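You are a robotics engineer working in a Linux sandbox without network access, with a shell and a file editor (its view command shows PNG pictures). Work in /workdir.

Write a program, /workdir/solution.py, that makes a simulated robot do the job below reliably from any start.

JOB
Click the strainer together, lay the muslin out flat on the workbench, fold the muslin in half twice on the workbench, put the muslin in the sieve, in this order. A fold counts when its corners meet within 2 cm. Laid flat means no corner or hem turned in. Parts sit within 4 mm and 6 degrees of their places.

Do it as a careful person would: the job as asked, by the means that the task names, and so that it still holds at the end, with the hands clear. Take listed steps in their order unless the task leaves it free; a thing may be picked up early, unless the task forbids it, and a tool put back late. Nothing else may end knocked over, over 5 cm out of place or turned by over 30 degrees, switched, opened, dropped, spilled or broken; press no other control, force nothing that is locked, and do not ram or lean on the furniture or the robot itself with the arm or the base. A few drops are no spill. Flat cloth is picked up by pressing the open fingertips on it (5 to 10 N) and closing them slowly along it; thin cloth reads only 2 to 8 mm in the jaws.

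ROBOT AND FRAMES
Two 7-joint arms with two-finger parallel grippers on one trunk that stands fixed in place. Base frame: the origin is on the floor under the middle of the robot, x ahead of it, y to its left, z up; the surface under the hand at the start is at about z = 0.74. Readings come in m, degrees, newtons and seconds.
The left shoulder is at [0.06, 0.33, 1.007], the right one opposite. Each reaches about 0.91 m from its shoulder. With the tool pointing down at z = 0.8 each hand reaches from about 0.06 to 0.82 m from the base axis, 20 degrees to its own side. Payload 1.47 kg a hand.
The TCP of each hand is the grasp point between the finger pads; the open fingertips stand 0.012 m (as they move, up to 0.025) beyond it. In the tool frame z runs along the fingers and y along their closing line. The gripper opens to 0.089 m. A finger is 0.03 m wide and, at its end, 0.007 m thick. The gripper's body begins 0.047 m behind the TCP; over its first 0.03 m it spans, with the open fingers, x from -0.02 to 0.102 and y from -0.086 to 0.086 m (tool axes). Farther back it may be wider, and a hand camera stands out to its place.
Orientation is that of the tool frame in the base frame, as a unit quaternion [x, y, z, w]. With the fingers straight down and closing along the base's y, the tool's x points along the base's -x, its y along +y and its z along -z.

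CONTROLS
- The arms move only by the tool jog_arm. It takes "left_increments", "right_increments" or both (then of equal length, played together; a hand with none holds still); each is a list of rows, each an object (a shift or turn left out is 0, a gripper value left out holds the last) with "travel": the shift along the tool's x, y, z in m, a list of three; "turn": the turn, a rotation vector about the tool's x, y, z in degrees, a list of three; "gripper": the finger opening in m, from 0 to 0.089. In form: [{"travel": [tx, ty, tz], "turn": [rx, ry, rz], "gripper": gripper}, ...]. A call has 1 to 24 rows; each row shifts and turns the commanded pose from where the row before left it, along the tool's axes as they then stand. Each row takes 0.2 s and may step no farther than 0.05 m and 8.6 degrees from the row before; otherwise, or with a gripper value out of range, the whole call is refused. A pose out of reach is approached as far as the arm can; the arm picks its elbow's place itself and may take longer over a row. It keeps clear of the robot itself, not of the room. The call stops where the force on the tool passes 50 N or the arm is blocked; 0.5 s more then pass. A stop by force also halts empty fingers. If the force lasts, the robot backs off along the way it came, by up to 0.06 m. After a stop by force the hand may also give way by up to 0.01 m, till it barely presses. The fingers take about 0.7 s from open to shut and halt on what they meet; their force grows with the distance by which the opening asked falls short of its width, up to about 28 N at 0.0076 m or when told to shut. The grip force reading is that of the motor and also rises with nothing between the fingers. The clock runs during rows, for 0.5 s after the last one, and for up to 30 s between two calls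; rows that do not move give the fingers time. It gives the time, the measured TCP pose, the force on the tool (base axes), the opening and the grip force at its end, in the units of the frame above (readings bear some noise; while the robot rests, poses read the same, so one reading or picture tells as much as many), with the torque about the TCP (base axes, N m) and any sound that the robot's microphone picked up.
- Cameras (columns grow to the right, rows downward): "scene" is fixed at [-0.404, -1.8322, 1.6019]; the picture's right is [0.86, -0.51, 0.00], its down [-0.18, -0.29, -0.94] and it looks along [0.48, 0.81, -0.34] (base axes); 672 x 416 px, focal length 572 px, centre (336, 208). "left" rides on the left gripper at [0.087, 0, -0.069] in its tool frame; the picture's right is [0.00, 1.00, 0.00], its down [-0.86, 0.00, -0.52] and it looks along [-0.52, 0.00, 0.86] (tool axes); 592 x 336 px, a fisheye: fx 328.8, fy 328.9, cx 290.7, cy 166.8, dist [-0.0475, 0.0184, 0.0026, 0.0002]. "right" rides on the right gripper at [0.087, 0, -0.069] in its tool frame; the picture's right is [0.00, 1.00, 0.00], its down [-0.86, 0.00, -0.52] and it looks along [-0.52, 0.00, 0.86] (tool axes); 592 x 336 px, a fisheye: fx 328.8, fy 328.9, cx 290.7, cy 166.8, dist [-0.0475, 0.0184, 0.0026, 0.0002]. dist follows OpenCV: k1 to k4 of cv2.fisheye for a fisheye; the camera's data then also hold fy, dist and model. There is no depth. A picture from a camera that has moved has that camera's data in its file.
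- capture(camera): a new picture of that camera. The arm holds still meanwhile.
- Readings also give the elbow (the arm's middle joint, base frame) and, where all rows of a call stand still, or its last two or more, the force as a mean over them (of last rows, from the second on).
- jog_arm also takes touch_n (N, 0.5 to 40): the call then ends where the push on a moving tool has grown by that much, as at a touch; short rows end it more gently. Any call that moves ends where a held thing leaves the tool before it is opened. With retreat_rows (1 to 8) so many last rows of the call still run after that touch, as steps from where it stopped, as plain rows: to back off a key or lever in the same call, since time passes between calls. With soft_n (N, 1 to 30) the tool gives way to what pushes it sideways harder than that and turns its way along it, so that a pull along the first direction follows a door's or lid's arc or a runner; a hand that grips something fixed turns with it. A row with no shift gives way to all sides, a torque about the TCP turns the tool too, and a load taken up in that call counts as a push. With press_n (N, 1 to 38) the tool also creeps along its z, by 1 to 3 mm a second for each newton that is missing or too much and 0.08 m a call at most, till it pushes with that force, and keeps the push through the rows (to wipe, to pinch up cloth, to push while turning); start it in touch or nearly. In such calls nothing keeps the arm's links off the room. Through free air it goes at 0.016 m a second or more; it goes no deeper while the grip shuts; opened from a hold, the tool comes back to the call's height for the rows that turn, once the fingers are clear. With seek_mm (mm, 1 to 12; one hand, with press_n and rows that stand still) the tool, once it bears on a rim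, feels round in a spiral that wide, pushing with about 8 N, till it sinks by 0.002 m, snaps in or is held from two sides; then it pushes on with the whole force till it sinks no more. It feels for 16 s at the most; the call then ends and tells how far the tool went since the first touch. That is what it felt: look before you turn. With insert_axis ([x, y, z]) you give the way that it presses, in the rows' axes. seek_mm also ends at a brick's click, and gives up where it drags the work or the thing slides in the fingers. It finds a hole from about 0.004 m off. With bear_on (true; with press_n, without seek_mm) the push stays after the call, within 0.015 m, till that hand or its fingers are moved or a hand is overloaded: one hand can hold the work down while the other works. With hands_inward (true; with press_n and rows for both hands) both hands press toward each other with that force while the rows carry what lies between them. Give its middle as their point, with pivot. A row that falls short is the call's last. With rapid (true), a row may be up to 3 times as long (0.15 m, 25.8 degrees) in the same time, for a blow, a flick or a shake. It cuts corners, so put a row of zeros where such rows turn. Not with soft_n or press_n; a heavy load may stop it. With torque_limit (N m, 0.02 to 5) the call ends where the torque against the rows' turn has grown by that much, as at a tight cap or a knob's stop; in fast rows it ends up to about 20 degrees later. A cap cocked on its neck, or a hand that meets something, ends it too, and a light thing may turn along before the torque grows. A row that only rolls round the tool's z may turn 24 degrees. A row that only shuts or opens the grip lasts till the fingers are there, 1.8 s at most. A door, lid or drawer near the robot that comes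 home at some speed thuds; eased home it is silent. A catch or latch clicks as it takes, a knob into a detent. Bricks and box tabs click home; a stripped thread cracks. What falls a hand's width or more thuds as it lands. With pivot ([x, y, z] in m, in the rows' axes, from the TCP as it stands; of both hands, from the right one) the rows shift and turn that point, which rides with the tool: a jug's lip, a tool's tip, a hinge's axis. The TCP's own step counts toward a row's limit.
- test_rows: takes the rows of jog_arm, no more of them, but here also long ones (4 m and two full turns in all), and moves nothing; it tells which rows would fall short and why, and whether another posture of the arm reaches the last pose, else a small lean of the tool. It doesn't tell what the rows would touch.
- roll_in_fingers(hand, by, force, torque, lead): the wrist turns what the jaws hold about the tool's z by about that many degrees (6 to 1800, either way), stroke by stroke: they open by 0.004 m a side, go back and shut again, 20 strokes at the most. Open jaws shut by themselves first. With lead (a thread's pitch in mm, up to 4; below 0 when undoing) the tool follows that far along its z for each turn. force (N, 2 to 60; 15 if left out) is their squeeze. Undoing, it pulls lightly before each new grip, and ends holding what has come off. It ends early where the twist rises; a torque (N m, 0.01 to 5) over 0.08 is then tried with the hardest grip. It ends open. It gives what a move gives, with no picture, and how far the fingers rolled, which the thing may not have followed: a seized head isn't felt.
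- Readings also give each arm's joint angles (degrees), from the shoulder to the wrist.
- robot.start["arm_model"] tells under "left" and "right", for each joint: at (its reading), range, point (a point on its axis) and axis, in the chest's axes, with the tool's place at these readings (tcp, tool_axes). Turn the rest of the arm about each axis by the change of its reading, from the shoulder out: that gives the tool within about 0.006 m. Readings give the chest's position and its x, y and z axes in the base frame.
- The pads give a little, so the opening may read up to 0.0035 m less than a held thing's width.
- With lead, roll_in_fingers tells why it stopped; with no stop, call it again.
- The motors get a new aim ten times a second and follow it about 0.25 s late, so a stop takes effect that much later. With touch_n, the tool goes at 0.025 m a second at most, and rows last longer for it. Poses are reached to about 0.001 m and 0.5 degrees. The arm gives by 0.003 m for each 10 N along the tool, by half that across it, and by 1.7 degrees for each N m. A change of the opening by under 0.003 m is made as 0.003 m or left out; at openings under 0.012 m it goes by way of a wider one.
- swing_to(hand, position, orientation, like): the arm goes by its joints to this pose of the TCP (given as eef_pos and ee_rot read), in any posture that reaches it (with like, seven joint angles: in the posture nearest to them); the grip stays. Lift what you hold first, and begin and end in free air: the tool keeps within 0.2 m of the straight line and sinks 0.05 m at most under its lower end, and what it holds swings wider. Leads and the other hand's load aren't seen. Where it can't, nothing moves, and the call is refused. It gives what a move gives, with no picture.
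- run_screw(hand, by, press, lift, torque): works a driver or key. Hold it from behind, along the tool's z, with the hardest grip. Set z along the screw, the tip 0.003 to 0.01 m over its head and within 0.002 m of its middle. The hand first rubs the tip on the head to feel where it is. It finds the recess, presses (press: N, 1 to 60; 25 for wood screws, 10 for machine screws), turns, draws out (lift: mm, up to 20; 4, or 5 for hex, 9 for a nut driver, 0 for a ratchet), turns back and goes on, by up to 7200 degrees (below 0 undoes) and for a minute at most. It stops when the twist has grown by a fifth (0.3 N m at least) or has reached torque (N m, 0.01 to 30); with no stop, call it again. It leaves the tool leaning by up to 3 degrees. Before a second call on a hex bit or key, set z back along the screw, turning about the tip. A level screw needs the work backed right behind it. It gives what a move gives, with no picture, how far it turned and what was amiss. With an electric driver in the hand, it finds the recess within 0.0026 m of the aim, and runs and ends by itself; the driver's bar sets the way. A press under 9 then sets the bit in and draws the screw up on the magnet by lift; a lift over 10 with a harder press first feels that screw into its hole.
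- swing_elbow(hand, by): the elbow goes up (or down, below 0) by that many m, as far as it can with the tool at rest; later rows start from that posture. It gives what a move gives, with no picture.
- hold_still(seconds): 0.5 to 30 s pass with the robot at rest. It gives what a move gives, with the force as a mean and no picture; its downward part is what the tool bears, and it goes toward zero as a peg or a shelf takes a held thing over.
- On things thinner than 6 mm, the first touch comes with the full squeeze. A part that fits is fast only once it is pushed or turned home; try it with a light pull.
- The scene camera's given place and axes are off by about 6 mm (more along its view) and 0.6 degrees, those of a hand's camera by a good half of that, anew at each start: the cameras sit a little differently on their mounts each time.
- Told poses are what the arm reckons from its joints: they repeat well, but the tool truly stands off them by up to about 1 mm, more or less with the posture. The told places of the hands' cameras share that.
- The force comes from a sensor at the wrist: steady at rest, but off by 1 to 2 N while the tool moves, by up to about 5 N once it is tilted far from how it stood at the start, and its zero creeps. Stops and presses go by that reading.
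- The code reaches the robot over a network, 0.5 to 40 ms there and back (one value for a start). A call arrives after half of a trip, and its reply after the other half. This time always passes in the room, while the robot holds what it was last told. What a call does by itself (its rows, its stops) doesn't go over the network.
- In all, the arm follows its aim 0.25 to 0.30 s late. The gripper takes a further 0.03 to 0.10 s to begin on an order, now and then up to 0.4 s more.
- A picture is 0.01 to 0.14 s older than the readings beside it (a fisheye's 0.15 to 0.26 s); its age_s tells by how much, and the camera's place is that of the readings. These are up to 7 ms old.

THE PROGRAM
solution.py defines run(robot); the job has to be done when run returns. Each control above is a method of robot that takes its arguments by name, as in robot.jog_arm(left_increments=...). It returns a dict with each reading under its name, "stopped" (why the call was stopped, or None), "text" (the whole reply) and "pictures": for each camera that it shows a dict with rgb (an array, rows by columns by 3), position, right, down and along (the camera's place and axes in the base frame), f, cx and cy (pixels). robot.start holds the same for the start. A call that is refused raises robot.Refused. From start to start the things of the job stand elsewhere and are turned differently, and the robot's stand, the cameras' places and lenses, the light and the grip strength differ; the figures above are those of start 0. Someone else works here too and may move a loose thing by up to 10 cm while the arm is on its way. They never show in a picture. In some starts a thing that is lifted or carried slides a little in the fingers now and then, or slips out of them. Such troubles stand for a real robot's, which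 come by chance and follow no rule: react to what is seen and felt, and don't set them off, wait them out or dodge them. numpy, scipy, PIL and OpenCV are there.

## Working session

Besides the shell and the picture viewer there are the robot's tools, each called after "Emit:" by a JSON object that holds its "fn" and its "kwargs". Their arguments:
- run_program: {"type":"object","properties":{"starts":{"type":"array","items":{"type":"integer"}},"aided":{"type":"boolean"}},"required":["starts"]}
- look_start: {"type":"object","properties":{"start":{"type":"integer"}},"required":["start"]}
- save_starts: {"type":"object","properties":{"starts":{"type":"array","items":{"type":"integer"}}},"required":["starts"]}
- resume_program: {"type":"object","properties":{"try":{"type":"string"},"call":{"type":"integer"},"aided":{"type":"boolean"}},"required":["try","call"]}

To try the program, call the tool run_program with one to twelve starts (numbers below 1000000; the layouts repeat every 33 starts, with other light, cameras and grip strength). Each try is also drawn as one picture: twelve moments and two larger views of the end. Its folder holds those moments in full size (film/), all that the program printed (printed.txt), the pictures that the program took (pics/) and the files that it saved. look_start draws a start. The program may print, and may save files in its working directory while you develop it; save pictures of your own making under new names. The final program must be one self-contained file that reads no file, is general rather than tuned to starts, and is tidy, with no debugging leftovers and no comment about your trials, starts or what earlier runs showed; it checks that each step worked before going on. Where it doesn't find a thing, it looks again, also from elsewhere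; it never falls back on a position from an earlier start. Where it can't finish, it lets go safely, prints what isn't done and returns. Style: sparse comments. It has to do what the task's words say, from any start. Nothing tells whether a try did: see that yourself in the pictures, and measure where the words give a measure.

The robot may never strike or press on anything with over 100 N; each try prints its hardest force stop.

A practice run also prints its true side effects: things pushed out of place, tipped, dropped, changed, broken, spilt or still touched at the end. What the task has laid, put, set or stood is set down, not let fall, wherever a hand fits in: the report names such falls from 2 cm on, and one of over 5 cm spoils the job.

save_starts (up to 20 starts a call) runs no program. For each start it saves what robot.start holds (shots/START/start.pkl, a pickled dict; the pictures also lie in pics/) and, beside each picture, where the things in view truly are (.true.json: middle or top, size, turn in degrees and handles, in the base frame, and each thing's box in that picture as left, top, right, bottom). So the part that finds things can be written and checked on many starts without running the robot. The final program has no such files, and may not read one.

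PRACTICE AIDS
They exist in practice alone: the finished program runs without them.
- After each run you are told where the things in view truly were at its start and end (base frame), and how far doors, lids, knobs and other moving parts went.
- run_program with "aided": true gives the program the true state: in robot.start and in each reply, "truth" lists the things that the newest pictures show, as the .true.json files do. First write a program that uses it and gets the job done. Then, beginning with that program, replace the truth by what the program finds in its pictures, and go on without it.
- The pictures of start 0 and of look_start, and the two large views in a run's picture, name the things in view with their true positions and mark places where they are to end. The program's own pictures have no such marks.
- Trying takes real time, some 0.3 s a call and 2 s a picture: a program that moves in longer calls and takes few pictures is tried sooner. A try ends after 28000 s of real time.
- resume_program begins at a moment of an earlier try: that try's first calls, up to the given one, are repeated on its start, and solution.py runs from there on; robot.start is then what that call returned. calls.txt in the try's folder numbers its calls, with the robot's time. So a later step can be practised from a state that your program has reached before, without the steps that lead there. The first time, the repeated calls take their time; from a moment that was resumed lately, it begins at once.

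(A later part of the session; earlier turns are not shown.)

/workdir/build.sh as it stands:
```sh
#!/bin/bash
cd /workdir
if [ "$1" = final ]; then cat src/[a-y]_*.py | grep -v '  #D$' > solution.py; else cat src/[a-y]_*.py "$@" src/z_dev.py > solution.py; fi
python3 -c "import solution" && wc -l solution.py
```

```bash
cd /workdir; cat src/a_base.py src/d_arm.py src/y_run.py src/z_dev.py
```

```text
"""Clicks the strainer together, lays the muslin flat, folds it twice and puts it in the sieve."""
from collections import namedtuple
from contextlib import suppress
from functools import cache, cached_property
from itertools import permutations

import cv2
import numpy as np
from scipy import ndimage
from scipy.spatial.transform import Rotation

HANDS = ('left', 'right')
BENCH = 0.74
BOARD = BENCH + 0.009
OPEN = 0.089
UP = np.array([0.0, 0.0, 1.0])
DOWN = np.diag([-1.0, 1.0, -1.0])
WRIST = 0.247
CAMERA = np.array([0.087, 0.0, -0.069])


class Failed(Exception):
    """A step did not work."""


class Short(Failed):
    """An arm did not get where it was sent."""


# ---------------------------------------------------------------- geometry

def norm(v):
    return np.linalg.norm(v, axis=-1)


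def unit(v):
    v = np.asarray(v, float)
    return v / np.maximum(norm(v), 1e-12)[..., None]


def xyz(p, z):
    p = np.asarray(p, float)[..., :2]
    return np.concatenate([p, np.broadcast_to(z, p.shape[:-1])[..., None]], -1)


def heading(v):
    return np.degrees(np.arctan2(v[1], v[0]))


def toward(degrees):
    return np.array([np.cos(np.radians(degrees)), np.sin(np.radians(degrees)), 0.0])


def wrap(degrees, period=360):
    return (degrees + period / 2) % period - period / 2


def turn(vector):
    return cv2.Rodrigues(np.radians(np.asarray(vector, float)))[0]


def turn_of(R):
    return Rotation.from_matrix(R).as_rotvec(degrees=True)


def spin(degrees):
    return turn(UP * degrees)


def swing(a, b):
    """Rotation vector of the shortest turn from direction a to direction b."""
    axis = np.cross(a, b)
    return unit(axis) * np.degrees(np.arctan2(norm(axis), np.dot(a, b)))


def ori(yaw, pitch=0.0, roll=0.0):
    return spin(yaw) @ DOWN @ turn([0, pitch, 0]) @ turn([roll, 0, 0])


def tip(opening):
    """How far the fingertips stand beyond the TCP."""
    return np.sqrt(0.055 ** 2 - (0.0355 - (OPEN - opening) / 2) ** 2) - 0.030


def lattice(*axes):
    return np.stack(np.meshgrid(*axes, indexing='ij'), -1).reshape(-1, len(axes)).astype(float)


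def cylinder(radius, *heights):
    return np.array([toward(a) * radius + UP * z for z in heights for a in range(0, 360, 15)])


def slab(half, *heights):
    return lattice([-half, half], [-half, half], heights)


class Kind:
    """A sort of part: convex pieces about its z axis, its colour, and the tilts it can rest at."""

    def __init__(self, name, colour, pieces, rests=(0,)):
        self.name, self.colour, self.pieces, self.rests = name, colour, pieces, rests
        self.points = np.concatenate(pieces)
        self.length = self.points[:, 2].max()


BASIN = Kind('basin', 'blue', [slab(0.110, 0, 0.036)])
TRAY = Kind('tray', 'green', [slab(0.112, 0.014, 0.048)])
LEG = Kind('leg', 'white', [cylinder(0.008, 0, 0.022), cylinder(0.011, 0.022, 0.070), cylinder(0.0055, 0.070, 0.082)],
           (0, 90))
PLUG = Kind('plug', 'red', [cylinder(0.008, 0, 0.010), cylinder(0.015, 0.010, 0.015), cylinder(0.0075, 0.015, 0.034)],
            (0, 52, 113))
PLANK = Kind('board', 'tan', [lattice([-0.1825, 0.1825], [-0.125, 0.125], [0.008, 0.009])])
HAND = Kind('hand', None, [lattice([-0.02, 0.02], [-0.06, 0.06], [-0.05, 0.03]), cylinder(0.075, -0.12, -0.32),
                           lattice([-0.03, 0.125], [-0.095, 0.095], [-0.04, -0.13])])
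RINGS = np.array([[-0.157, -0.097, 0], [-0.157, 0, 0], [-0.157, 0.097, 0], [-0.109, -0.051, 0], [-0.109, 0.051, 0]])
SOCKETS = np.r_[[[0, 0, 0.006]], slab(0.082, 0.006)]
TRAY_SEAT = 0.076
MESH = 0.018
SIDE = 0.33


class Body:
    def __init__(self, kind, p, R, match=0.0):
        self.kind, self.p, self.R, self.match = kind, np.asarray(p, float), R, match

    def place(self, points):
        return np.asarray(points) @ self.R.T + self.p

    def moved(self, shift=(0, 0, 0), vector=(0, 0, 0)):
        T = turn(vector)
        return Body(self.kind, self.centre + shift + T @ (self.p - self.centre), T @ self.R, self.match)

    @property
    def centre(self):
        return self.p + self.axis * self.kind.length / 2

    @property
    def axis(self):
        return self.R[:, 2]

    @property
    def tilt(self):
        return np.degrees(np.arccos(np.clip(self.axis[2], -1, 1)))

    @property
    def yaw(self):
        return heading(self.R[:, 0])


# ---------------------------------------------------------------- moving

Pose = namedtuple('Pose', 'p R opening', defaults=(None,))


def raised(pose, by):
    return pose._replace(p=pose.p + UP * by)


def lean_and_yaw(R):
    lean = swing(-UP, R[:, 2])
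    return lean, heading(-(turn(-lean) @ R)[:, 0])


def look_pose(target, distance, yaw, lean=0.0):
    """The hand pose whose camera sees the target along a ray that leans so far from the vertical."""
    R = ori(yaw, 25 - lean)
    return Pose(np.asarray(target) - R @ (turn([0, -25, 0]) @ UP * distance + CAMERA), R, OPEN)


class Rig:
    """The robot's controls and its latest readings."""

    def __init__(self, robot):
        self.robot, self.read = robot, dict(robot.start)
        self.snapped = False
        self.arms = self.left, self.right = [Arm(self, name, robot.start['arm_model'][name]) for name in HANDS]

    def call(self, control, **arguments):
        try:
            reply = getattr(self.robot, control)(**arguments)
        except self.robot.Refused as refusal:
            raise Failed(f'{control} was refused: {refusal}')
        self.read.update(reply)
        self.snapped |= 'snap' in str(reply.get('heard'))
        return reply

    def play(self, paths, **options):
        """Runs one row per pose; tells whether a touch ended it."""
        rows = {arm.name + '_increments': arm.rows(path) for arm, path in paths.items()}
        for i in range(0, len(next(iter(paths.values()))), 24):
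            reply = self.call('jog_arm', **{key: value[i:i + 24] for key, value in rows.items()}, **options)
            stopped = reply['stopped']
            if stopped and options and 'left the tool' not in stopped:
                return True
            if stopped:
                raise Failed(stopped)
            for arm, path in paths.items():
                if 'out of reach' in reply['text'] and norm(arm.p - path[:i + 24][-1].p) > 0.008:
                    raise Short(f'the {arm.name} hand fell short')
        return False

    def go(self, ways, step=0.04, **options):
        """Moves each arm through its list of poses, all in step."""
        paths = {arm: [arm.pose] for arm in ways}
        for goals in zip(*ways.values()):
            legs = [(path, path[-1], goal, turn_of(goal.R @ path[-1].R.T)) for path, goal in zip(paths.values(), goals)]
            count = 1 + int(max(max(norm(b.p - a.p) / step, norm(vector) / 8) for _, a, b, vector in legs))
            for path, a, b, vector in legs:
                path += [Pose(a.p + (b.p - a.p) * t, turn(vector * t) @ a.R, b.opening) for t in np.arange(1, count + 1) / count]
        return self.play({arm: path[1:] for arm, path in paths.items()}, **options)

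    def glide(self, goals, step=0.045):
        """Moves the arms together, each wrist turning the way that its range allows."""
        count = max(len(arm.between(arm.pose, goal, step)) for arm, goal in goals.items()) - 1
        self.play({arm: arm.between(arm.pose, goal, step, count)[1:] for arm, goal in goals.items()})


class Arm:
    def __init__(self, rig, name, model):
        self.rig, self.name, self.camera = rig, name, Camera()
        chest, origin = np.array(rig.read['chest axes']), np.array(rig.read['chest position'])
        self.zero, self.limits = np.array(model['at']), np.array(model['range'])
        self.pivots, self.axes = model['point'] @ chest + origin, unit(model['axis'] @ chest)
        self.home = Pose(model['tcp'] @ chest + origin, (model['tool_axes'] @ chest).T)
        self.shoulder = self.pivots[0]
        self.rest = Pose(np.array([0.42, self.shoulder[1], BENCH + 0.33]), ori(180))

    p = property(lambda self: np.array(self.rig.read[self.name + '_eef_pos'], float))
    R = property(lambda self: Rotation.from_quat(self.rig.read[self.name + '_ee_rot']).as_matrix())
    pose = property(lambda self: Pose(self.p, self.R))
    opening = property(lambda self: self.rig.read[self.name + '_opening'])
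    force = property(lambda self: np.array(self.rig.read[self.name + '_contact_force'], float))
    joints = property(lambda self: np.array(self.rig.read[self.name + '_joint angles'], float))
    holding = property(lambda self: 0.0003 < self.opening < 0.086 and self.rig.read[self.name + '_grip_force'] > 8)

    def hand(self):
        return Body(HAND, self.p, self.R)

    def forward(self, joints):
        R, t, pivots, axes = np.eye(3), np.zeros(3), [], []
        for pivot, axis, angle in zip(self.pivots, self.axes, joints - self.zero):
            pivots.append(R @ pivot + t)
            axes.append(R @ axis)
            R = R @ turn(axis * angle)
            t = pivots[-1] - R @ pivot
        return R @ self.home.p + t, R @ self.home.R, np.array(pivots), np.array(axes)

    def posture(self, pose, spare=1.0):
        """Joint angles, elbow up, that reach the pose with room to spare, or None."""
        wrist = pose.p - pose.R[:, 2] * WRIST - self.shoulder
        if norm(wrist[:2]) < 0.11 * spare or norm((pose.p - self.shoulder)[:2]) < 0.205 or norm(wrist) > 0.73 - 0.01 * spare:
            return None
        q = np.array([heading(wrist) * np.sign(self.axes[0][2]), 10, 0, 115, 0, 55, 0.0])
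        _, R, _, axes = self.forward(q)
        q[6] = wrap(lean_and_yaw(pose.R)[1] - lean_and_yaw(R)[1]) * np.sign(axes[6][2])
        ease = np.array([1, 1, 0.15, 1, 1, 1, 1])
        for _ in range(40):
            p, R, pivots, axes = self.forward(q)
            error = np.r_[pose.p - p, 0.2 * np.radians(turn_of(pose.R @ R.T))]
            if norm(error) < 5e-4:
                room = np.minimum(q - self.limits[:, 0], self.limits[:, 1] - q)
                return q if (room > np.array([10, 10, 10, 4, 10, 10, 10]) * spare).all() else None
            J = np.c_[np.cross(axes, p - pivots), 0.2 * axes].T * ease
            change = np.degrees(ease * (J.T @ np.linalg.solve(J @ J.T + 2e-4 * np.eye(6), error)))
            q = q + change * min(1, 20 / np.abs(change).max())
        return None

    def reaches(self, *poses):
        return all(self.posture(pose) is not None for pose in poses)

    def leaned(self, point, R, beyond=0.0, room=0.0):
        """The pose with `point` so far beyond the TCP, leaning no more than the reach needs."""
        sideways = np.cross(unit(xyz(point - self.shoulder, 0)), UP)
        for lean in (0, 8, -8, 16, -16, 24, 32, 40, 48):
            tool = turn(sideways * lean) @ R
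            pose = Pose(point - tool[:, 2] * beyond, tool)
            if self.reaches(pose, raised(pose, room)):
                return pose
        raise Failed(f'{np.round(point, 2)} is out of reach')

    def outward(self, point):
        """The yaw in the middle of the wrist's range over this point."""
        return heading(point[:2] - self.shoulder[:2]) + 180

    def yaw_at(self, joints):
        """The tool's yaw, counted on through the wrist's range without wrapping."""
        _, R, _, axes = self.forward(joints * [1, 1, 1, 1, 1, 1, 0])
        rough = lean_and_yaw(R)[1] % 360 + joints[6] * np.sign(axes[6][2])
        return rough + wrap(lean_and_yaw(self.forward(joints)[1])[1] - rough)

    def between(self, start, goal, step, least=1):
        """Poses along the straight line that keep the wrist within its range."""
        postures = [self.joints if norm(start.p - self.p) < 0.1 else self.posture(start, 0), self.posture(goal, 0)]
        if any(q is None for q in postures):
            raise Failed(f'{np.round(goal.p, 2)} is out of reach')
        a, b = (np.r_[pose.p, lean_and_yaw(pose.R)[0], self.yaw_at(q)] for pose, q in zip((start, goal), postures))
        count = 1 + int(max(norm(b[:3] - a[:3]) / step, norm(b[3:] - a[3:]) / 7.5, least - 1))
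        return [Pose(x[:3], turn(x[3:6]) @ ori(x[6]), goal.opening) for x in np.linspace(a, b, count, False)] + [goal]

    def rows(self, path):
        rows = []
        for a, b in zip([self.pose] + path, path):
            rows.append({'travel': (a.R.T @ (b.p - a.p)).tolist(), 'turn': turn_of(a.R.T @ b.R).tolist()})
            if b.opening is not None:
                rows[-1]['gripper'] = float(np.clip(b.opening, 0, OPEN))
        return rows

    def move(self, *poses, **options):
        return self.rig.go({self: poses}, **options)

    def grip(self, opening):
        self.rig.call('jog_arm', **{self.name + '_increments': [{'gripper': float(opening)}]})

    def swing_to(self, pose):
        posture = self.posture(pose)
        self.rig.call('swing_to', hand=self.name, position=pose.p.tolist(),
                      orientation=Rotation.from_matrix(pose.R).as_quat().tolist(),
                      **({} if posture is None else {'like': posture.tolist()}))

    def unwind(self):
        """Brings the arm, high up, into its plain elbow-up posture."""
        for share, height in (0, 0.15), (0.2, 0.26), (0.2, 0.26):
            if self.p[2] < BENCH + height - 0.04:
                ease = self.forward(self.joints)[3][6] * (np.clip(self.joints[6], -135, 135) - self.joints[6]) * (share > 0)
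                with suppress(Short):
                    self.move(Pose(xyz(self.p + (self.rest.p - self.p) * share, BENCH + height), turn(ease) @ self.R))
        self.swing_to(self.rest)

    def loosen(self):
        if abs(self.joints[0]) > 100 or abs(self.joints[2]) > 70 or self.joints[5] < 0:
            self.unwind()

    def within_reach(self, pose):
        """The pose, drawn in as far as the arm needs."""
        inward = xyz(self.rest.p, min(pose.p[2], self.rest.p[2])) - pose.p
        return next(filter(self.reaches, (pose._replace(p=pose.p + inward * t) for t in np.linspace(0, 1, 16))), pose)

    def travel(self, goal, over=BENCH + 0.19):
        """Goes up to a safe height, across, and down to the goal."""
        for last in (False, True):
            start, end = (raised(pose, max(0, over - pose.p[2])) for pose in (self.pose, goal))
            try:
                if start.p[2] > self.p[2] + 0.09:
                    self.move(start)
                return self.move(start, *self.between(start, self.within_reach(end), 0.045)[1:], goal, step=0.048)
            except Short:
                if last:
                    raise
                self.unwind()

    def press(self, force, rows=6, **options):
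        """Pushes straight down."""
        self.rig.play({self: [self.pose] * rows}, press_n=force, insert_axis=(-self.R[2]).tolist(), **options)

    def look(self, pose=None):
        if pose:
            self.travel(self.within_reach(pose))
        self.rig.call('hold_still', seconds=0.5)
        return self.picture()

    def picture(self):
        picture = self.rig.call('capture', camera=self.name)['pictures'][self.name]
        return View(picture, self.camera, self.p, self.R, self.opening)

    def look_round(self, point, height, rolls):
        """Pictures from above a point with the wrist rolled between them, so that the camera's offsets cancel."""
        rolls = sorted(rolls, reverse=self.yaw_at(self.joints) > self.outward(point))
        for lean in (0, 8, 16, 24, 32, 40):
            tilt = turn(np.cross(unit(xyz(point - self.shoulder, 0)), UP) * lean)
            poses = [Pose(point + tilt @ UP * height, tilt @ ori(self.outward(point) + roll), OPEN) for roll in rolls]
            poses = [pose._replace(p=np.maximum(pose.p, [0.31, -1, 0])) for pose in poses]
            if self.reaches(*poses, raised(poses[0], max(0, BENCH + 0.19 - poses[0].p[2]))):
                break
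        views = [self.look(poses[0])]
        for change in np.diff(rolls):
            count = int(abs(change) / 23) + 1
            self.rig.call('jog_arm', **{self.name + '_increments': [{'turn': [0, 0, float(-change / count)]}] * count})
            views.append(self.look())
        return views


def run(robot):
    rig = Rig(robot)
    bench = Bench(rig)
    left_to_do = ['click the strainer together', 'lay the muslin flat, fold it twice and put it in the sieve']
    try:
        for arm in rig.right, rig.left:
            attempt(rig, arm.unwind, 2)
        attempt(rig, bench.explore, 3)
        for job in Assembly, Muslin:
            job(rig, bench).run()
            left_to_do.pop(0)
    except Failed as trouble:
        print(f'not done: {"; ".join(left_to_do)} ({trouble})')
    finally:
        with suppress(Failed):
            let_go(rig)
            for arm in rig.arms:
                park(arm)


# ================= dev hooks
import pickle as _pk, time as _tm, traceback as _tb
np.set_printoptions(precision=4, suppress=True, linewidth=250, legacy='1.25')
_S = {'t': 0, 'truth': [], 'n': 0, 'calls': 0, 'all': {}}
_print = print
def log(*a):
    with open('log.txt', 'a') as f: _print('%6.1f #%d' % (_S['t'], _S['calls']), *a, file=f)
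def print(*a): _print(*a); log('PRINT', *a)
_NAMES = {'basin': 'catch basin', 'tray': 'mesh tray', 'leg': 'stand leg', 'plug': 'drain plug'}
def check(b, *a):
    T = [t for t in _S['truth'] if t['name'] == _NAMES[b.kind.name]]
    if not T: return log('CHECK', b.kind.name, b.centre, 'tilt %.0f m %.2f' % (b.tilt, b.match), *a)
    t = min(T, key=lambda t: norm(t['centre'] - b.centre))
    log('CHECK', b.kind.name, b.centre.round(3), 'err', ((b.centre - t['centre']) * 1000).round(1), 'tilt %.0f/%d' % (b.tilt, t['tilt']), 'yaw %.1f' % wrap(b.yaw - t['yaw'], 90) if b.kind in (TRAY, BASIN) else '', 'm %.2f' % b.match, *a)
def snap(*cams):
    for c in cams or ('scene',): _S['robot'].capture(camera=c)
    cloth('snap')
def true(name): return [t for t in _S['truth'] if t['name'] == name]
def cloth(*a):
    for m in _S['truth']:
        if m['name'] == 'muslin':
            c = np.array(m['own_corners']); log('CLOTH', *a, (c * 1000).round().astype(int).tolist(), 'top', m['top_z'], 'open', m['lies_open'], 'sides', (norm(c - np.roll(c, -1, 0)) * 1000).round().astype(int)); return c
MODEL = {'left': {'at': [122.15, -31.5, -97.94, 101.9, -32.36, 75.69, -148.24], 'range': [[-175.0, 175.0], [-116.0, 118.0], [-175.0, 175.0], [-3.0, 181.0], [-175.0, 175.0], [-95.0, 178.0], [-175.0, 175.0]], 'point': [[0.06, 0.33, 0.0], [0.06, 0.33, 0.0], [0.1415, 0.4596, 0.2498], [0.1888, 0.4372, 0.246], [0.5066, 0.2894, 0.2251], [0.5066, 0.2894, 0.2251], [0.5714, 0.2495, 0.1282]], 'axis': [[0.0, 0.0, -1.0], [0.8467, -0.5321, 0.0], [-0.278, -0.4424, -0.8527], [0.3325, 0.7885, -0.5175], [-0.8245, 0.5094, 0.2464], [0.5259, 0.8505, 0.0016], [-0.0015, -0.0009, 1.0]], 'slides': [False, False, False, False, False, False, False], 'tcp': [0.5717, 0.2497, -0.0216], 'tool_axes': [[-1.0, -0.0004, -0.0015], [-0.0004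, 1.0, 0.0009], [0.0015, 0.0009, -1.0]]}, 'right': {'at': [82.83, -23.05, -51.71, 124.88, -18.96, 70.91, -140.16], 'range': [[-175.0, 175.0], [-116.0, 118.0], [-175.0, 175.0], [-3.0, 181.0], [-175.0, 175.0], [-95.0, 178.0], [-175.0, 175.0]], 'point': [[0.06, -0.33, 0.0], [0.06, -0.33, 0.0], [0.0457, -0.4438, 0.2696], [0.0903, -0.4193, 0.2823], [0.3732, -0.2157, 0.2395], [0.3732, -0.2157, 0.2395], [0.4315, -0.167, 0.1425]], 'axis': [[0.0, 0.0, 1.0], [-0.9922, 0.1249, 0.0], [-0.0489, -0.3884, 0.9202], [-0.5246, 0.794, 0.3073], [0.7252, 0.6058, -0.3272], [-0.6411, 0.7675, 0.0002], [-0.0003, 0.0, -1.0]], 'slides': [False, False, False, False, False, False, False], 'tcp': [0.4315, -0.167, -0.0073], 'tool_axes': [[-1.0, -0.0005, 0.0003], [-0.0005, 1.0, 0.0001], [-0.0003, 0.0, -1.0]]}}
class _Spy:
    def __init__(s, robot):
        _S['robot'] = s; s.r = robot; s.start = dict(robot.start); s.Refused = robot.Refused; s.last = dict(robot.start)
        if 'arm_model' not in s.start: s.start.update(s.hold_still(seconds=0.5), arm_model=MODEL)
    def __getattr__(s, name):
        def f(**k):
            r = getattr(s.r, name)(**k); _S['calls'] += 1
            s.last.update(r); _S['t'] = s.last['time']
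            if r.get('truth'): _S['truth'] = r['truth']; _S['all'].update({t['name']: t for t in r['truth']})
            extra = [l[:150] for l in r['text'].split('\n') if not l.startswith(('time', 'left_', 'right_', 'chest', 'right joints', 'left joints', 'truth', 'taken', 'stops so far', 'head pan')) and 'as much as was asked' not in l]
            if name in ('jog_arm', 'swing_to'):
                for h in HANDS:
                    if h + '_increments' in k or k.get('hand') == h:
                        log('   .', h[0], np.array(r[h + '_eef_pos']), np.round(r[h + '_joint angles']).astype(int), 'F', r[h + '_contact_force'], 'g', r[h + '_opening'], r[h + '_grip_force'], {a: b for a, b in k.items() if a[-2:] in ('_n', 'mm')} or '')
            if extra: log('!!', extra)
            if name == 'capture':
                _S['n'] += 1; _pk.dump((r['pictures'][k['camera']], {a: b for a, b in s.last.items() if a != 'pictures'}), open('cap_%03d_%s.pkl' % (_S['calls'], k['camera']), 'wb'))
            return r
        return f
_run = run
def run(robot):
    t = _tm.time()
    try: _run(_Spy(robot))
    except Exception as e: log(_tb.format_exc()); _print('EXC', repr(e))
    log('END wall %.0f cpu %.0f' % (_tm.time() - t, _tm.process_time()))
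```

```bash
cd /workdir; cat src/e_bench.py; head -230 src/f_build.py
```

```text
# ---------------------------------------------------------------- the workbench

MARGINS = (0.0, 0.004, 0.010, 0.020)
HAND_BODY = np.concatenate([lattice(np.linspace(-0.02, 0.102, 9), np.linspace(-0.086, 0.086, 12), [-0.044, -0.08]),
                            lattice([0.115], [-0.03, 0, 0.03], [-0.06, -0.10]),
                            cylinder(0.056, -0.08, -0.10, -0.13, -0.16), cylinder(0.065, -0.19, -0.22, -0.25, -0.29)])


@cache
def hand_points(opening):
    """Points on the hand, in the tool frame, as it closes from this opening on a part."""
    fingers = [lattice([-0.015, 0, 0.015], side * (opening / 2 + np.array([0, thickness])), [z])
               for side in (-1, 1) for z, thickness in ((tip(max(opening - 0.016, 0)), 0.007), (0.0, 0.013), (-0.025, 0.024))]
    return np.concatenate(fingers + [HAND_BODY])


class Bench:
    """What lies where."""

    def __init__(self, rig):
        self.rig = rig
        self.floor = np.full(GRID.shape[:2], BENCH, np.float32)
        self.heap = np.zeros(GRID.shape[:2], bool)
        self.basin = self.tray = self.board = self.home = self.front = self.side = None
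        self.parts, self.filled, self.maps, self.searches = [], set(), [], 0

    @property
    def seated(self):
        return [Body(LEG if i else PLUG, self.basin.place(SOCKETS[i]), np.eye(3)) for i in self.filled]

    def find_basin(self, arm, near):
        """Locates the basin from close above, and calibrates the hand's camera on it."""
        for shift in (0, 0.2, -0.15):
            far = arm.look(look_pose(xyz(near[:2] + [0, shift], BENCH), 0.46, 180, -6))
            basin = find_square(BASIN, [far], BENCH, 'xyw')
            if basin:
                views = arm.look_round(basin.p, 0.22, (-120, 0, 120))
                close = find_square(BASIN, views, BENCH, 'xyw')
                if close and norm(close.p - basin.p) < 0.015:
                    self.basin = fit(close, views + [far], 'xyw', (12, 6, 3, 2), calibrate=True)
                    check(self.basin, arm.camera.offset * [1000, 1000, 1000, 1, 1, 1])  #D
                    return views + [far]
        raise Failed('the basin is not found')

    def survey(self, shift=0.0):
        """Pictures of the left half of the bench."""
        spots = [((0.42, 0.14), 265, 5), ((0.60, 0.26), 265, 0), ((0.42, 0.44), 270, 0), ((0.58, 0.58), 270, -5),
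                 ((0.62, 0.38), 180, -22), ((0.38, 0.36), 180, 5), ((0.48, 0.44), 95, 15)]
        return [self.rig.left.look(look_pose((x, y + shift, BENCH), 0.46, yaw, lean)) for (x, y), yaw, lean in spots]

    def explore(self):
        right = self.find_basin(self.rig.right, np.array([0.46, -0.27]))
        right.append(self.rig.right.look(look_pose((0.66, -0.27, BENCH), 0.42, 180, -28)))
        self.home = self.basin
        for shift in (0, 0.1, -0.1):
            left = self.survey(shift)
            self.tray = find_square(TRAY, left, BOARD, 'xyzw')
            if self.tray:
                self.tray = fit(self.tray, left, calibrate=True)
                self.board = find_board(left, self.tray, self.basin)
                if self.board:
                    break
        else:
            raise Failed('the tray on its board is not found')
        self.map_floor(left, right)
        self.take_stock(left)

    def map_floor(self, left, right):
        """The heights of all that stays put: bench, board, rings, and whatever else stands about."""
        blockers = [self.basin, self.tray]
        x, y, _ = self.basin.p
        self.front = find_rim(left + right, 0, (0.195, x - 0.06), (y, y + 0.9), blockers + [self.board])
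        self.side = find_rim(right, 1, (y - 0.35, y - 0.06), (self.front, self.front + 0.6), blockers)
        check(self.tray), log('front', self.front, 'side', self.side, 'board', self.board.p, self.board.yaw)  #D

        blockers.append(self.board)
        pale = agreed(top_views(left + right, 'cloth', BENCH, blockers, 0.35)) > 0.5
        printed = np.fmax.reduce(top_views(left + right, 'blue', BENCH, blockers, 0.35)) > 0.8
        for patch in patches(pale & (GRID > [self.front + 0.1, self.side - 0.03]).all(-1), 0.03):
            log('patch', GRID[patch].mean(0), patch.sum() * CELL ** 2, printed[patch].mean())  #D
            if printed[patch].mean() > 0.03:
                self.floor += np.minimum(patch * 0.045 + depth_in(patch) * 2.5, 0.28)
            else:
                self.heap |= patch
        self.floor[(GRID[..., 0] < self.front) | (GRID[..., 1] < self.side)] = BENCH - 0.001
        self.floor[GRID[..., 0] < 0.175] = BENCH + 0.045
        fill_hull(self.floor, cell_of(self.board.place(PLANK.points)), BOARD)
        for ring in self.board.place(RINGS):
            fill_hull(self.floor, cell_of(ring + cylinder(0.017, 0)), BENCH + 0.023)

    def take_stock(self, views):
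        blockers = [self.tray] + self.seated
        self.parts = []
        for kind, count in ((PLUG, 1), (LEG, 4)):
            count -= sum(part.kind is kind for part in self.seated)
            self.parts += find_parts(kind, views, blockers, self.floor + self.heap * np.float32(0.06))[:count] if count else []
        [check(part) for part in self.parts]  #D

    def supports(self, part):
        """The heights that the part may be resting on."""
        inside = np.abs((part.centre - self.basin.p) @ self.basin.R)[:2].max() < 0.11
        return (BENCH + 0.005,) if inside else (BENCH, BOARD)

    def map_obstacles(self, but=None):
        heights = self.floor.copy()
        if but is not self.basin:
            heights += self.heap * 0.06
            for piece in [BASIN.points, slab(0.104, 0.004)] + [s + cylinder(0.013, 0.021) for s in SOCKETS[1:]]:
                fill_hull(heights, cell_of(self.basin.place(piece)), BENCH + piece[:, 2].max())
        for body in [self.tray] + self.parts + (self.seated if but is not self.basin else []):
            for piece in body.kind.pieces if body is not but else ():
                layer = np.zeros_like(heights)
                fill_hull(layer, cell_of(body.place(piece)), body.place(piece)[:, 2].max())
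                heights = np.maximum(heights, layer)
        self.maps = np.array([cv2.dilate(heights, disc(margin)) for margin in MARGINS])

    def overlap(self, points):
        """For each margin: how far the points would have to rise to be clear of everything."""
        column, row = np.clip(np.round(cell_of(points)).astype(int), 0, np.array(GRID.shape[1::-1]) - 1).T
        return (self.maps[:, row, column] - points[:, 2]).max(1)

    def free_spots(self, near, half):
        spots = lattice(np.arange(self.front + 0.09, 0.66, 0.035), np.arange(-0.1, 0.75, 0.035), [BENCH + 0.002])
        around = lattice(*[np.linspace(-half, half, 7)] * 2, [0])
        return sorted((p for p in spots if self.overlap(around + p)[-1] < 0), key=lambda p: norm(p - near))

    def tightness(self, pose):
        """A cost for how near the hand comes to other things; infinite if it meets them."""
        return (0, 8, 30, 150, np.inf)[(self.overlap(hand_points(pose.opening) @ pose.R.T + pose.p) > 0).sum()]


# ---------------------------------------------------------------- the strainer

Move = namedtuple('Move', 'pick place goal socket')


def carried(pose, body, goal):
    """Where the hand is once the body that it holds has come to the goal."""
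    T = goal.R @ body.R.T
    return Pose(goal.p + T @ (pose.p - body.p), T @ pose.R, pose.opening)


def riding(body, start, end):
    """Where the held body is once the hand has gone from start to end."""
    T = end.R @ start.R.T
    return Body(body.kind, end.p + T @ (body.p - start.p), T @ body.R)


def holds(part, heights, width, depth, normal, yaws, pitches, slack=0.016):
    """Hand poses about points on the part's axis, with the fingertips so deep beyond them."""
    for height, yaw, pitch in lattice(heights, yaws, pitches):
        R = ori(yaw, pitch)
        sine, cosine = R[:, 0] @ normal, -R[:, 2] @ normal
        if cosine > (0.5 if normal is UP else 0.85):
            x = -0.012 * sine
            z = tip(width) - (depth - (0.015 - abs(x)) * abs(sine)) / cosine
            yield Pose(part.place([0, 0, height]) - R @ [x, 0, z], R, min(width + slack, OPEN))


def grasps(part):
    """Holds that are exact enough to put the part into its socket."""
    if part.tilt < 10:
        turns = range(0, 360, 15), (0, 12, 24, -12)
    else:
        turns = heading(part.axis) + np.array([0, 180]), (-24, -18, -10, 0, 15, 30, 45, 52, 58, 64)
    if part.kind is LEG:
        shape = ([0.052], 0.022, 0.018, part.axis) if part.tilt < 45 else ([0.048], 0.022, 0.0085, UP)
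    else:
        shape = ([0.027], 0.015, 0.008, part.axis) if part.tilt < 70 else ([0.0125], 0.030, 0.009, UP)
    return list(holds(part, *shape, *turns))


def rough_grasps(part):
    """Holds that only serve to get a fallen part out of a tight place."""
    across, pitches = heading(part.axis) + np.array([0, 180]), (-18, -10, 0, 15, 30)
    if part.kind is PLUG:
        return list(holds(part, [0.016], 0.034, 0.007, UP, across[0] + np.arange(0, 360, 30), pitches, 0.010))
    return [*holds(part, (0.020, 0.034, 0.048, 0.060, 0.072), 0.022, 0.005, UP, across, pitches, 0.009),
            *holds(part, [0.041], 0.082, 0.005, UP, across + 90, pitches)]


class Assembly:
    """The right hand brings the basin to the middle and watches it; the left one clicks the parts into it."""

    def __init__(self, rig, bench):
        self.rig, self.bench, self.arm = rig, bench, rig.left
        self.reference = None

    def run(self):
        bench = self.bench
        attempt(self.rig, self.fetch_basin, 4, lambda: bench.find_basin(self.rig.right, bench.basin.p))
        attempt(self.rig, lambda: self.locate_basin(calibrate=True), 3)
        for _ in range(16):
            if len(bench.filled) < len(SOCKETS):
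                attempt(self.rig, self.next_part, 6, self.look_again)
        if len(bench.filled) < len(SOCKETS):
            raise Failed('not all parts are in')
        attempt(self.rig, self.locate_basin, 3)
        attempt(self.rig, self.mount_tray, 6, self.look_again)

    def look_again(self):
        bench = self.bench
        for shift in np.roll((0, -0.14, 0.15), bench.searches):
            views = bench.survey(shift) + [self.rig.right.look()]
            views += [self.arm.look(look_pose(xyz(bench.basin.p, BENCH), 0.40, yaw, -10)) for yaw in (70, 180)]
            trays = [find_square(TRAY, views, foot, 'xyzuvw') for foot in (BOARD, BENCH + 0.045, BENCH + 0.08)]
            bench.tray = max(filter(None, trays), key=lambda tray: tray.match, default=bench.tray)
            if norm(bench.tray.p - bench.basin.p) > 0.2:
                bench.basin = find_square(BASIN, views[-3:], BENCH, 'xyw') or bench.basin
            bench.take_stock(views)
            if len(bench.parts) + len(bench.filled) == len(SOCKETS) and any(trays):
                break
            bench.searches += 1
        if norm(bench.tray.p - bench.basin.p) > 0.2:
            self.locate_basin()

    def locate_basin(self, calibrate=False):
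        """Measures the basin from above and notes how the watching camera sees it there."""
        bench = self.bench
        before = self.rig.right.look(look_pose(bench.basin.p, 0.47, 270, -40))
        near = (find_square(BASIN, [before], BENCH, 'xyw') or bench.basin).p
        basin = not calibrate and find_square(BASIN, self.arm.look_round(near, 0.20, (-85, 85)), BENCH, 'xyw')
        if basin:
            bench.basin = basin
        else:
            bench.find_basin(self.arm, near)
        self.reference = bench.basin, before
        check(bench.basin)  #D
        if norm(self.watched_basin().p - bench.basin.p) > 0.002:
            raise Failed('the basin does not stand still')

    def watched_basin(self):
        return follow(*self.reference, self.rig.right.look(), [self.bench.tray]) or self.bench.basin

    def room_for_basin(self):
        """How far toward the left hand the basin can slide."""
        bench = self.bench
        bench.map_obstacles(but=bench.basin)
        ahead = lattice(np.linspace(-0.115, 0.115, 24), [0.120, 0.130], [0.004])
        goal = np.array([bench.front + 0.135, min(bench.basin.p[1], 0.03), BENCH])
        while bench.overlap(ahead + goal)[-1] < 0 and goal[1] < 0.03:
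            goal[1] += 0.005
        return Body(BASIN, goal, np.eye(3))

    def clear_of_parts(self):
        """The place near the basin's own where it is farthest from the parts that lie about."""
        bench = self.bench
        bench.map_obstacles(but=bench.basin)
        foot = lattice(*[np.linspace(-0.11, 0.11, 23)] * 2, [0.004])
        spots = [p for p in bench.basin.p + lattice([0, 0.05], [-0.06, 0, 0.06], [0]) if bench.overlap(foot + p)[0] < 0]
        best = max(spots, key=lambda p: min(np.abs(p - part.centre).max() for part in bench.parts), default=bench.basin.p)
        return Body(BASIN, best, np.eye(3))

    def fetch_basin(self, goal=None):
        goal = goal or self.room_for_basin()
        park(self.arm)
        drag(self.rig.right, self.bench.basin, goal)
        self.bench.basin = goal

    def cost(self, pose):
        lean, yaw = lean_and_yaw(pose.R)
        wrist = pose.p - pose.R[:, 2] * WRIST
        if norm(lean) > 74 or wrist[0] < 0.14 or wrist[1] < self.bench.basin.p[1] - 0.15:
            return np.inf
        strain = max(0, abs(wrap(yaw - self.arm.outward(pose.p))) - 110)
        return self.bench.tightness(pose) + 0.3 * norm(lean) + 0.012 * lean @ lean + 0.3 * strain

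    def usable(self, poses):
        """The poses that the hand can take, with their costs, the easiest first."""
        rated = sorted(((self.cost(pose), pose) for pose in poses), key=lambda pair: pair[0])
        return [(cost, pose) for cost, pose in rated if cost < np.inf and self.arm.reaches(pose, raised(pose, 0.08))]

    def plan(self, part, picks, goals):
        """The easiest way within reach to bring the part to one of the goals, given as (cost, body, socket)."""
        options = []
        for cost, pick in picks[:60]:
            for extra, goal, socket in goals:
                place = carried(pick, part, goal)
                twist = np.diff([wrap(lean_and_yaw(pose.R)[1] - self.arm.outward(pose.p)) for pose in (pick, place)])[0]
                options.append((cost + extra + self.cost(place) + 0.08 * abs(twist), Move(pick, place, goal, socket)))
        options.sort(key=lambda pair: pair[0])
        return next((m for cost, m in options if cost < np.inf and self.arm.reaches(m.place, raised(m.place, 0.08))), None)

    def plan_direct(self, part):
        places = self.bench.basin.place(SOCKETS)
        sockets = [0] if part.kind is PLUG else [i for i in (1, 3, 2, 4) if i not in self.bench.filled]
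        upright = turn(swing(part.axis, UP)) @ part.R
        picks = self.usable(grasps(part)) if part.tilt < 100 else []
        for choice in [[i] for i in sockets] if part.tilt < 10 else [sockets]:
            goals = [(0, Body(part.kind, places[i], spin(a) @ upright), i) for i in choice for a in range(0, 360, 15)]
            if move := self.plan(part, picks, goals):
                return move
        return None

    def plan_by_way(self, part):
        """Puts the part down again, where and how it can then go straight in if that is possible."""
        tilt = max(t for t in part.kind.rests if t <= 90)
        spots = self.bench.free_spots(part.centre, 0.6 * part.kind.length)
        picks = self.usable(grasps(part))
        for spot in spots[:30:2] if picks else ():
            goals = [laid(part, spot, tilt, direction) for direction in range(0, 360, 30)]
            goals = [(self.cost(onward.pick), goal, None) for goal in goals if (onward := self.plan_direct(goal))]
            if move := self.plan(part, picks, goals):
                return move
        tilt = min(part.kind.rests, key=lambda rest: abs(rest - part.tilt))
        spots = sorted((p for p in spots if norm(p - part.centre) > 0.05), key=lambda p: abs(norm(p - self.arm.shoulder) - 0.6))
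        goals = [laid(part, spot, tilt, direction) for spot in spots[:3] for direction in range(0, 360, 45)]
        goals = [(-10 * len(self.usable(grasps(goal))), goal, None) for goal in goals]
        return self.plan(part, picks or self.usable(rough_grasps(part)), goals)

    def plan_part(self, part, planners):
        self.bench.map_obstacles(but=part)
        return next(filter(None, (planner(part) for planner in planners)), None)

    def choose_part(self):
        bench = self.bench
        queue = sorted(bench.parts, key=lambda part: (part.tilt > 10, part.kind is LEG, norm(part.p - bench.basin.p)))
        planners = self.plan_direct, self.plan_by_way
        return next((part for planner in planners for part in queue if self.plan_part(part, [planner])), None)

    def next_part(self):
        bench, arm = self.bench, self.arm
        if self.room_for_basin().p[1] > bench.basin.p[1] + 0.04:
            self.fetch_basin()
            self.locate_basin()
        guess = self.choose_part()
        if guess is None and any(0.11 < np.abs(part.centre - bench.basin.p).max() < 0.2 for part in bench.parts):
            self.fetch_basin(self.clear_of_parts())
            self.locate_basin()
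            guess = self.choose_part()
        if guess is None:
            raise Failed('no further part is seen within reach')
        arm.loosen()
        part = refit_part(guess, arm.look_round(guess.centre, 0.15, (-80, 80)), [bench.tray], bench.supports(guess))
        if part is None:
            raise Failed(f'the {guess.kind.name} is not where it was seen')
        check(part)  #D
        bench.parts[bench.parts.index(guess)] = part
        gaps = norm((bench.basin.place(SOCKETS) - part.p)[:, :2])
        if gaps.min() < 0.004 and part.tilt < 10 and (part.kind is LEG) == (gaps.argmin() > 0):
            bench.parts.remove(part)
            self.push_on(xyz(part.p, BENCH + SOCKETS[0, 2] + part.kind.length))
            return bench.filled.add(gaps.argmin())
        move = self.plan_part(part, [self.plan_direct, self.plan_by_way])
        if move is None:
            raise Failed(f'the {part.kind.name} cannot be gripped')
        log('plan', part.kind.name, move.socket, [(pose.p, round(norm(lean_and_yaw(pose.R)[0])), round(lean_and_yaw(pose.R)[1]), self.bench.tightness(pose)) for pose in move[:2]])  #D
        move = self.pick(part, move, [bench.tray])
        bench.parts.remove(part)
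        if move.socket is None:
            self.set_down(part, move)
            bench.parts.append(move.goal)
        else:
            self.insert(part, move)

    def pick(self, body, move, blockers):
        """Grips the body; gives the move as it is with the hold that was got."""
        arm, pose = self.arm, move.pick
        if norm(lean_and_yaw(pose.R)[0]) > 35 and arm.reaches(raised(pose, 0.16)):
            arm.unwind()
            with suppress(Failed):
```

```bash
cd /workdir; tail -n +231 src/f_build.py; ./build.sh
```

```text
                arm.swing_to(raised(pose, 0.16))
        arm.travel(raised(pose, 0.07)._replace(opening=OPEN))
        seen = fit(body, [arm.look()], 'xy', (12, 5, 2.5), blockers)
        log('before pick', (seen.p - body.p) * 1000, seen.match)  #D
        if seen.match < 0.22 or norm(seen.p - body.p) > 0.006:
            raise Failed(f'the {body.kind.name} has moved')
        arm.grip(pose.opening)
        if arm.move(raised(pose, 0.05), pose, step=0.005, touch_n=6) and arm.p[2] > pose.p[2] + 0.005:
            arm.move(raised(pose, 0.07))
            raise Failed(f'the fingers met something over the {body.kind.name}')
        arm.grip(0)
        log('picked', arm.opening)  #D
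        if not arm.holding:
            raise Failed(f'the {body.kind.name} is not in the fingers')
        pose = raised(pose, arm.p[2] - pose.p[2])
        return move._replace(pick=pose, place=carried(pose, body, move.goal))

    def carry(self, body, move, above):
        """Carries the body gently: low, round tall things, and away from the edge of the bench."""
        bench, arm = self.bench, self.arm
        load = body.kind.points if body.kind is not TRAY else lattice(*[np.linspace(-0.112, 0.112, 12)] * 2, [0])
        load = np.r_[(body.place(load) - move.pick.p) @ move.pick.R, hand_points(0.02)]
        straight = arm.between(move.pick, move.place._replace(opening=None), 0.012)
        sideways = np.cross(UP, move.place.p - move.pick.p)
        sideways /= max(norm(sideways), 0.25)
        phase = np.linspace(0, np.pi, len(straight))
        ways = []
        for bow, skew in lattice(np.linspace(-0.15, 0.15, 11), np.linspace(-0.06, 0.06, 5)):
            aside = bow * np.sin(phase) + skew * np.sin(2 * phase)
            path = [pose._replace(p=pose.p + sideways * by) for pose, by in zip(straight, aside)]
            lift = np.array([max(bench.overlap(load @ pose.R.T + pose.p)[2] + 0.020, 0.015) for pose in path])
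            places = np.array([pose.p for pose in path])
            brink = 1 + 6 * ramp(bench.front - places[:, 0], -0.16, -0.02) + 50 * ramp(bench.front - places[:, 0], -0.04, 0)
            lift[0], lift[-1] = max(lift[0], arm.p[2] - move.pick.p[2]), max(lift[-1], above)
            lift = ndimage.maximum_filter1d(lift, 5, mode='nearest')
            ways.append((((lift + 0.01) * brink)[1:] @ norm(np.diff(places, axis=0)), list(map(raised, path, lift))))
        ways.sort(key=lambda way: way[0])
        path = next((path for _, path in ways if arm.reaches(*path[2:-2:2])), ways[0][1])
        log('carry', [(pose.p * 1000).round().astype(int).tolist() for pose in path[::4]])  #D
        try:
            arm.move(*path, raised(straight[-1], above), step=0.018)
        except Short:
            arm.unwind()
            arm.travel(raised(straight[-1], above))
        if not arm.holding:
            raise Failed(f'the {body.kind.name} slipped out')

    def release(self, pose):
        self.arm.grip(pose.opening)
        self.arm.move(raised(self.arm.pose, 0.075), step=0.025)

    def set_down(self, body, move):
        self.carry(body, move, 0.020)
        self.arm.move(raised(move.place, -0.004)._replace(opening=None), step=0.002, touch_n=3)
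        self.release(move.place)

    def set_aside(self, move):
        """Takes the part away from its socket and stands it on the bench."""
        self.arm.move(raised(move.place, 0.052)._replace(opening=None), step=0.01)
        for spot in self.bench.free_spots(np.array([0.58, 0.3, BENCH]), 0.035):
            goals = [(0, Body(move.goal.kind, xyz(spot, BENCH), spin(a) @ move.goal.R), None) for a in range(0, 360, 30)]
            if aside := self.plan(move.goal, [(0, move.place)], goals):
                return self.set_down(move.goal, aside)

    def bring(self, body, move, above):
        """Carries the body over its place on the basin, and follows the basin if that has shifted."""
        bench = self.bench
        for _ in range(3):
            self.carry(body, move, above)
            if body.kind is TRAY:
                bench.tray = riding(body, move.pick, self.arm.pose)
            basin = self.watched_basin()
            check(basin, 'watched at hover'), check(riding(body, move.pick, self.arm.pose), 'in hand')  #D
            place = carried(move.place, bench.basin, basin)
            body, move = move.goal, Move(move.place, place, riding(move.goal, move.place, place), move.socket)
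            bench.basin = basin
            bench.map_obstacles(but=bench.tray if body.kind is TRAY else None)
            if norm(move.place.p - move.pick.p) < 0.008:
                break
            above += 0.012
        return move

    def insert(self, part, move):
        arm, rig = self.arm, self.rig
        move = self.bring(part, move, 0.052)
        seat = move.place._replace(opening=None)
        rig.snapped = False
        arm.move(raised(seat, 0.042 if part.kind is LEG else 0.026), step=0.01)
        arm.move(seat, step=0.004, touch_n=4)
        log('first stop', (arm.p - seat.p) * 1000)  #D
        for force, options in (9, {}), (18, {}), (18, {'seek_mm': 6}):
            if not rig.snapped:
                arm.press(force, 8, **options)
        log('pressed', (arm.p - seat.p) * 1000, rig.snapped)  #D
        if arm.p[2] > seat.p[2] + 0.004 and not rig.snapped:
            self.set_aside(move)
            raise Failed(f'the {part.kind.name} did not go in')
        self.release(move.place)
        if not rig.snapped:
            self.push_on(self.watched_basin().place(SOCKETS[move.socket]) + UP * part.kind.length)
        if not rig.snapped:
            raise Failed(f'the {part.kind.name} did not click')
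        self.bench.filled.add(move.socket)

    def push_on(self, point):
        """Pushes a part home with the shut fingers and checks that its top is then at this point."""
        arm = self.arm
        pose = arm.leaned(point, ori(self.bench.basin.yaw + 90), tip(0), 0.06)
        arm.travel(raised(pose, 0.04)._replace(opening=0))
        if touched := arm.move(raised(pose, -0.006), step=0.004, touch_n=4):
            arm.press(22, 8)
        proud = arm.p[2] - pose.p[2]
        log('push_on', touched, round(proud, 4), self.rig.snapped)  #D
        arm.move(raised(arm.pose, 0.055), step=0.015)
        if not touched or abs(proud) > 0.004:
            raise Failed('a part is not home')

    def mount_tray(self):
        """The tray slips over the pegs of the legs; it is on when it stands square over the basin at its height."""
        bench, arm = self.bench, self.arm
        for _ in range(3):
            arm.loosen()
            views = arm.look_round(bench.tray.p, 0.24, (-85, 85))
            tray = bench.tray = find_square(TRAY, views, bench.tray.p[2], 'xyzuvw') or bench.tray
            bench.basin = self.watched_basin()
            seat = Body(TRAY, bench.basin.p + UP * TRAY_SEAT, spin(tray.yaw - wrap(tray.yaw - bench.basin.yaw, 90)))
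            check(tray), check(bench.basin)  #D
            if tray.match and norm(tray.place(SOCKETS) - seat.place(SOCKETS)).max() < 0.008:
                return self.push_on(seat.p + UP * MESH)
            self.put_tray_on(tray)
        raise Failed('the tray is not on the legs')

    def put_tray_on(self, tray):
        bench, arm = self.bench, self.arm
        bench.map_obstacles(but=tray)
        picks = [Pose(tray.place(toward(a) * 0.11 + UP * 0.048), tray.R @ ori(a + flip, pitch), 0.03)
                 for a in range(0, 360, 90) for flip in (90, -90) for pitch in (0, 15)]
        goals = [(0, Body(TRAY, bench.basin.p + UP * TRAY_SEAT, spin(a) @ bench.basin.R), None) for a in range(0, 360, 90)]
        move = self.plan(tray, self.usable(picks), goals)
        if move is None:
            raise Failed('the tray cannot be gripped')
        move = self.bring(tray, self.pick(tray, move, []), 0.026)
        held = riding(move.goal, move.place, arm.pose)
        seen = fit(held, [arm.look(), self.rig.right.look()], reaches=(14, 7, 3, 2))
        check(seen, 'seen in hand')  #D
        if seen.match > 0.5 and norm(seen.place(SOCKETS) - held.place(SOCKETS)).max() > 0.004:
            held = seen
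        seat = carried(arm.pose, held, move.goal)
        arm.move(raised(seat, 0.020), step=0.004)
        arm.move(seat, step=0.003, touch_n=5)
        log('tray stop', (arm.p - seat.p) * 1000)  #D
        self.release(move.place)
        bench.tray = move.goal


def laid(part, spot, tilt, direction):
    """The part resting on the bench at this spot, turned no more than that takes."""
    goal = resting(part.kind, spot, tilt, direction, BENCH + 0.001)
    level = turn(np.cross(UP, toward(heading(part.axis))) * (tilt - part.tilt))
    return Body(part.kind, goal.p, spin(direction - heading(part.axis)) @ level @ part.R)


def park(arm):
    arm.travel(Pose(np.array([0.36, arm.shoulder[1] * 1.3, BENCH + 0.26]), ori(180), OPEN))


def drag(arm, body, goal):
    """Slides the basin, or the tray with all that is under it, over the bench by its right wall."""
    yaw = wrap(body.yaw, 90)
    body = Body(body.kind, body.p, spin(yaw))
    wall = body.kind.points[-1] * [0, -1, 1] + [0, 0.002, 0.008]
    for pitch in (0, 15, -15):
        hold = Pose(body.place(wall), ori(180 + yaw, pitch), 0.036)
        if arm.reaches(hold, carried(hold, body, goal)):
            break
    arm.travel(raised(hold, 0.09)._replace(opening=OPEN))
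    seen = fit(body, [arm.look()], 'xy', (12, 5, 2.5))
    log('before drag', (seen.p - body.p) * 1000, seen.match)  #D
    if seen.match < 0.25 or norm(seen.p - body.p) > 0.008:
        raise Failed(f'the {body.kind.name} has moved')
    arm.move(raised(hold, 0.026))
    if arm.move(hold, step=0.005, touch_n=6):
        raise Failed(f'the fingers met the {body.kind.name}')
    arm.grip(0)
    if not arm.holding or arm.opening > 0.009:
        raise Failed(f'the wall of the {body.kind.name} is not in the fingers')
    arm.move(carried(hold, body, goal)._replace(opening=None), step=0.015)
    arm.grip(hold.opening)
    arm.move(raised(arm.pose, 0.08))


def let_go(rig):
    """Sets down whatever the hands hold, and lifts them clear."""
    for arm in rig.left, rig.right:
        if arm.holding:
            with suppress(Short):
                arm.move(raised(arm.pose, BENCH + 0.027 - arm.p[2]), step=0.005, touch_n=3)
        if arm.p[2] < BENCH + 0.19:
            arm.grip(min(OPEN, arm.opening + 0.014))
            try:
                arm.move(raised(arm.pose, 0.08), step=0.02)
            except Short:
                arm.unwind()


def attempt(rig, step, times, recover=None):
    """Does the step; after a failure it lets go, recovers and tries again."""
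    for turn_number in range(times):
        try:
            if turn_number:
                let_go(rig)
                recover and recover()
            return step()
        except Failed as trouble:
            if turn_number == times - 1:
                raise
            print(f'trying again: {trouble}')


1869 solution.py
```

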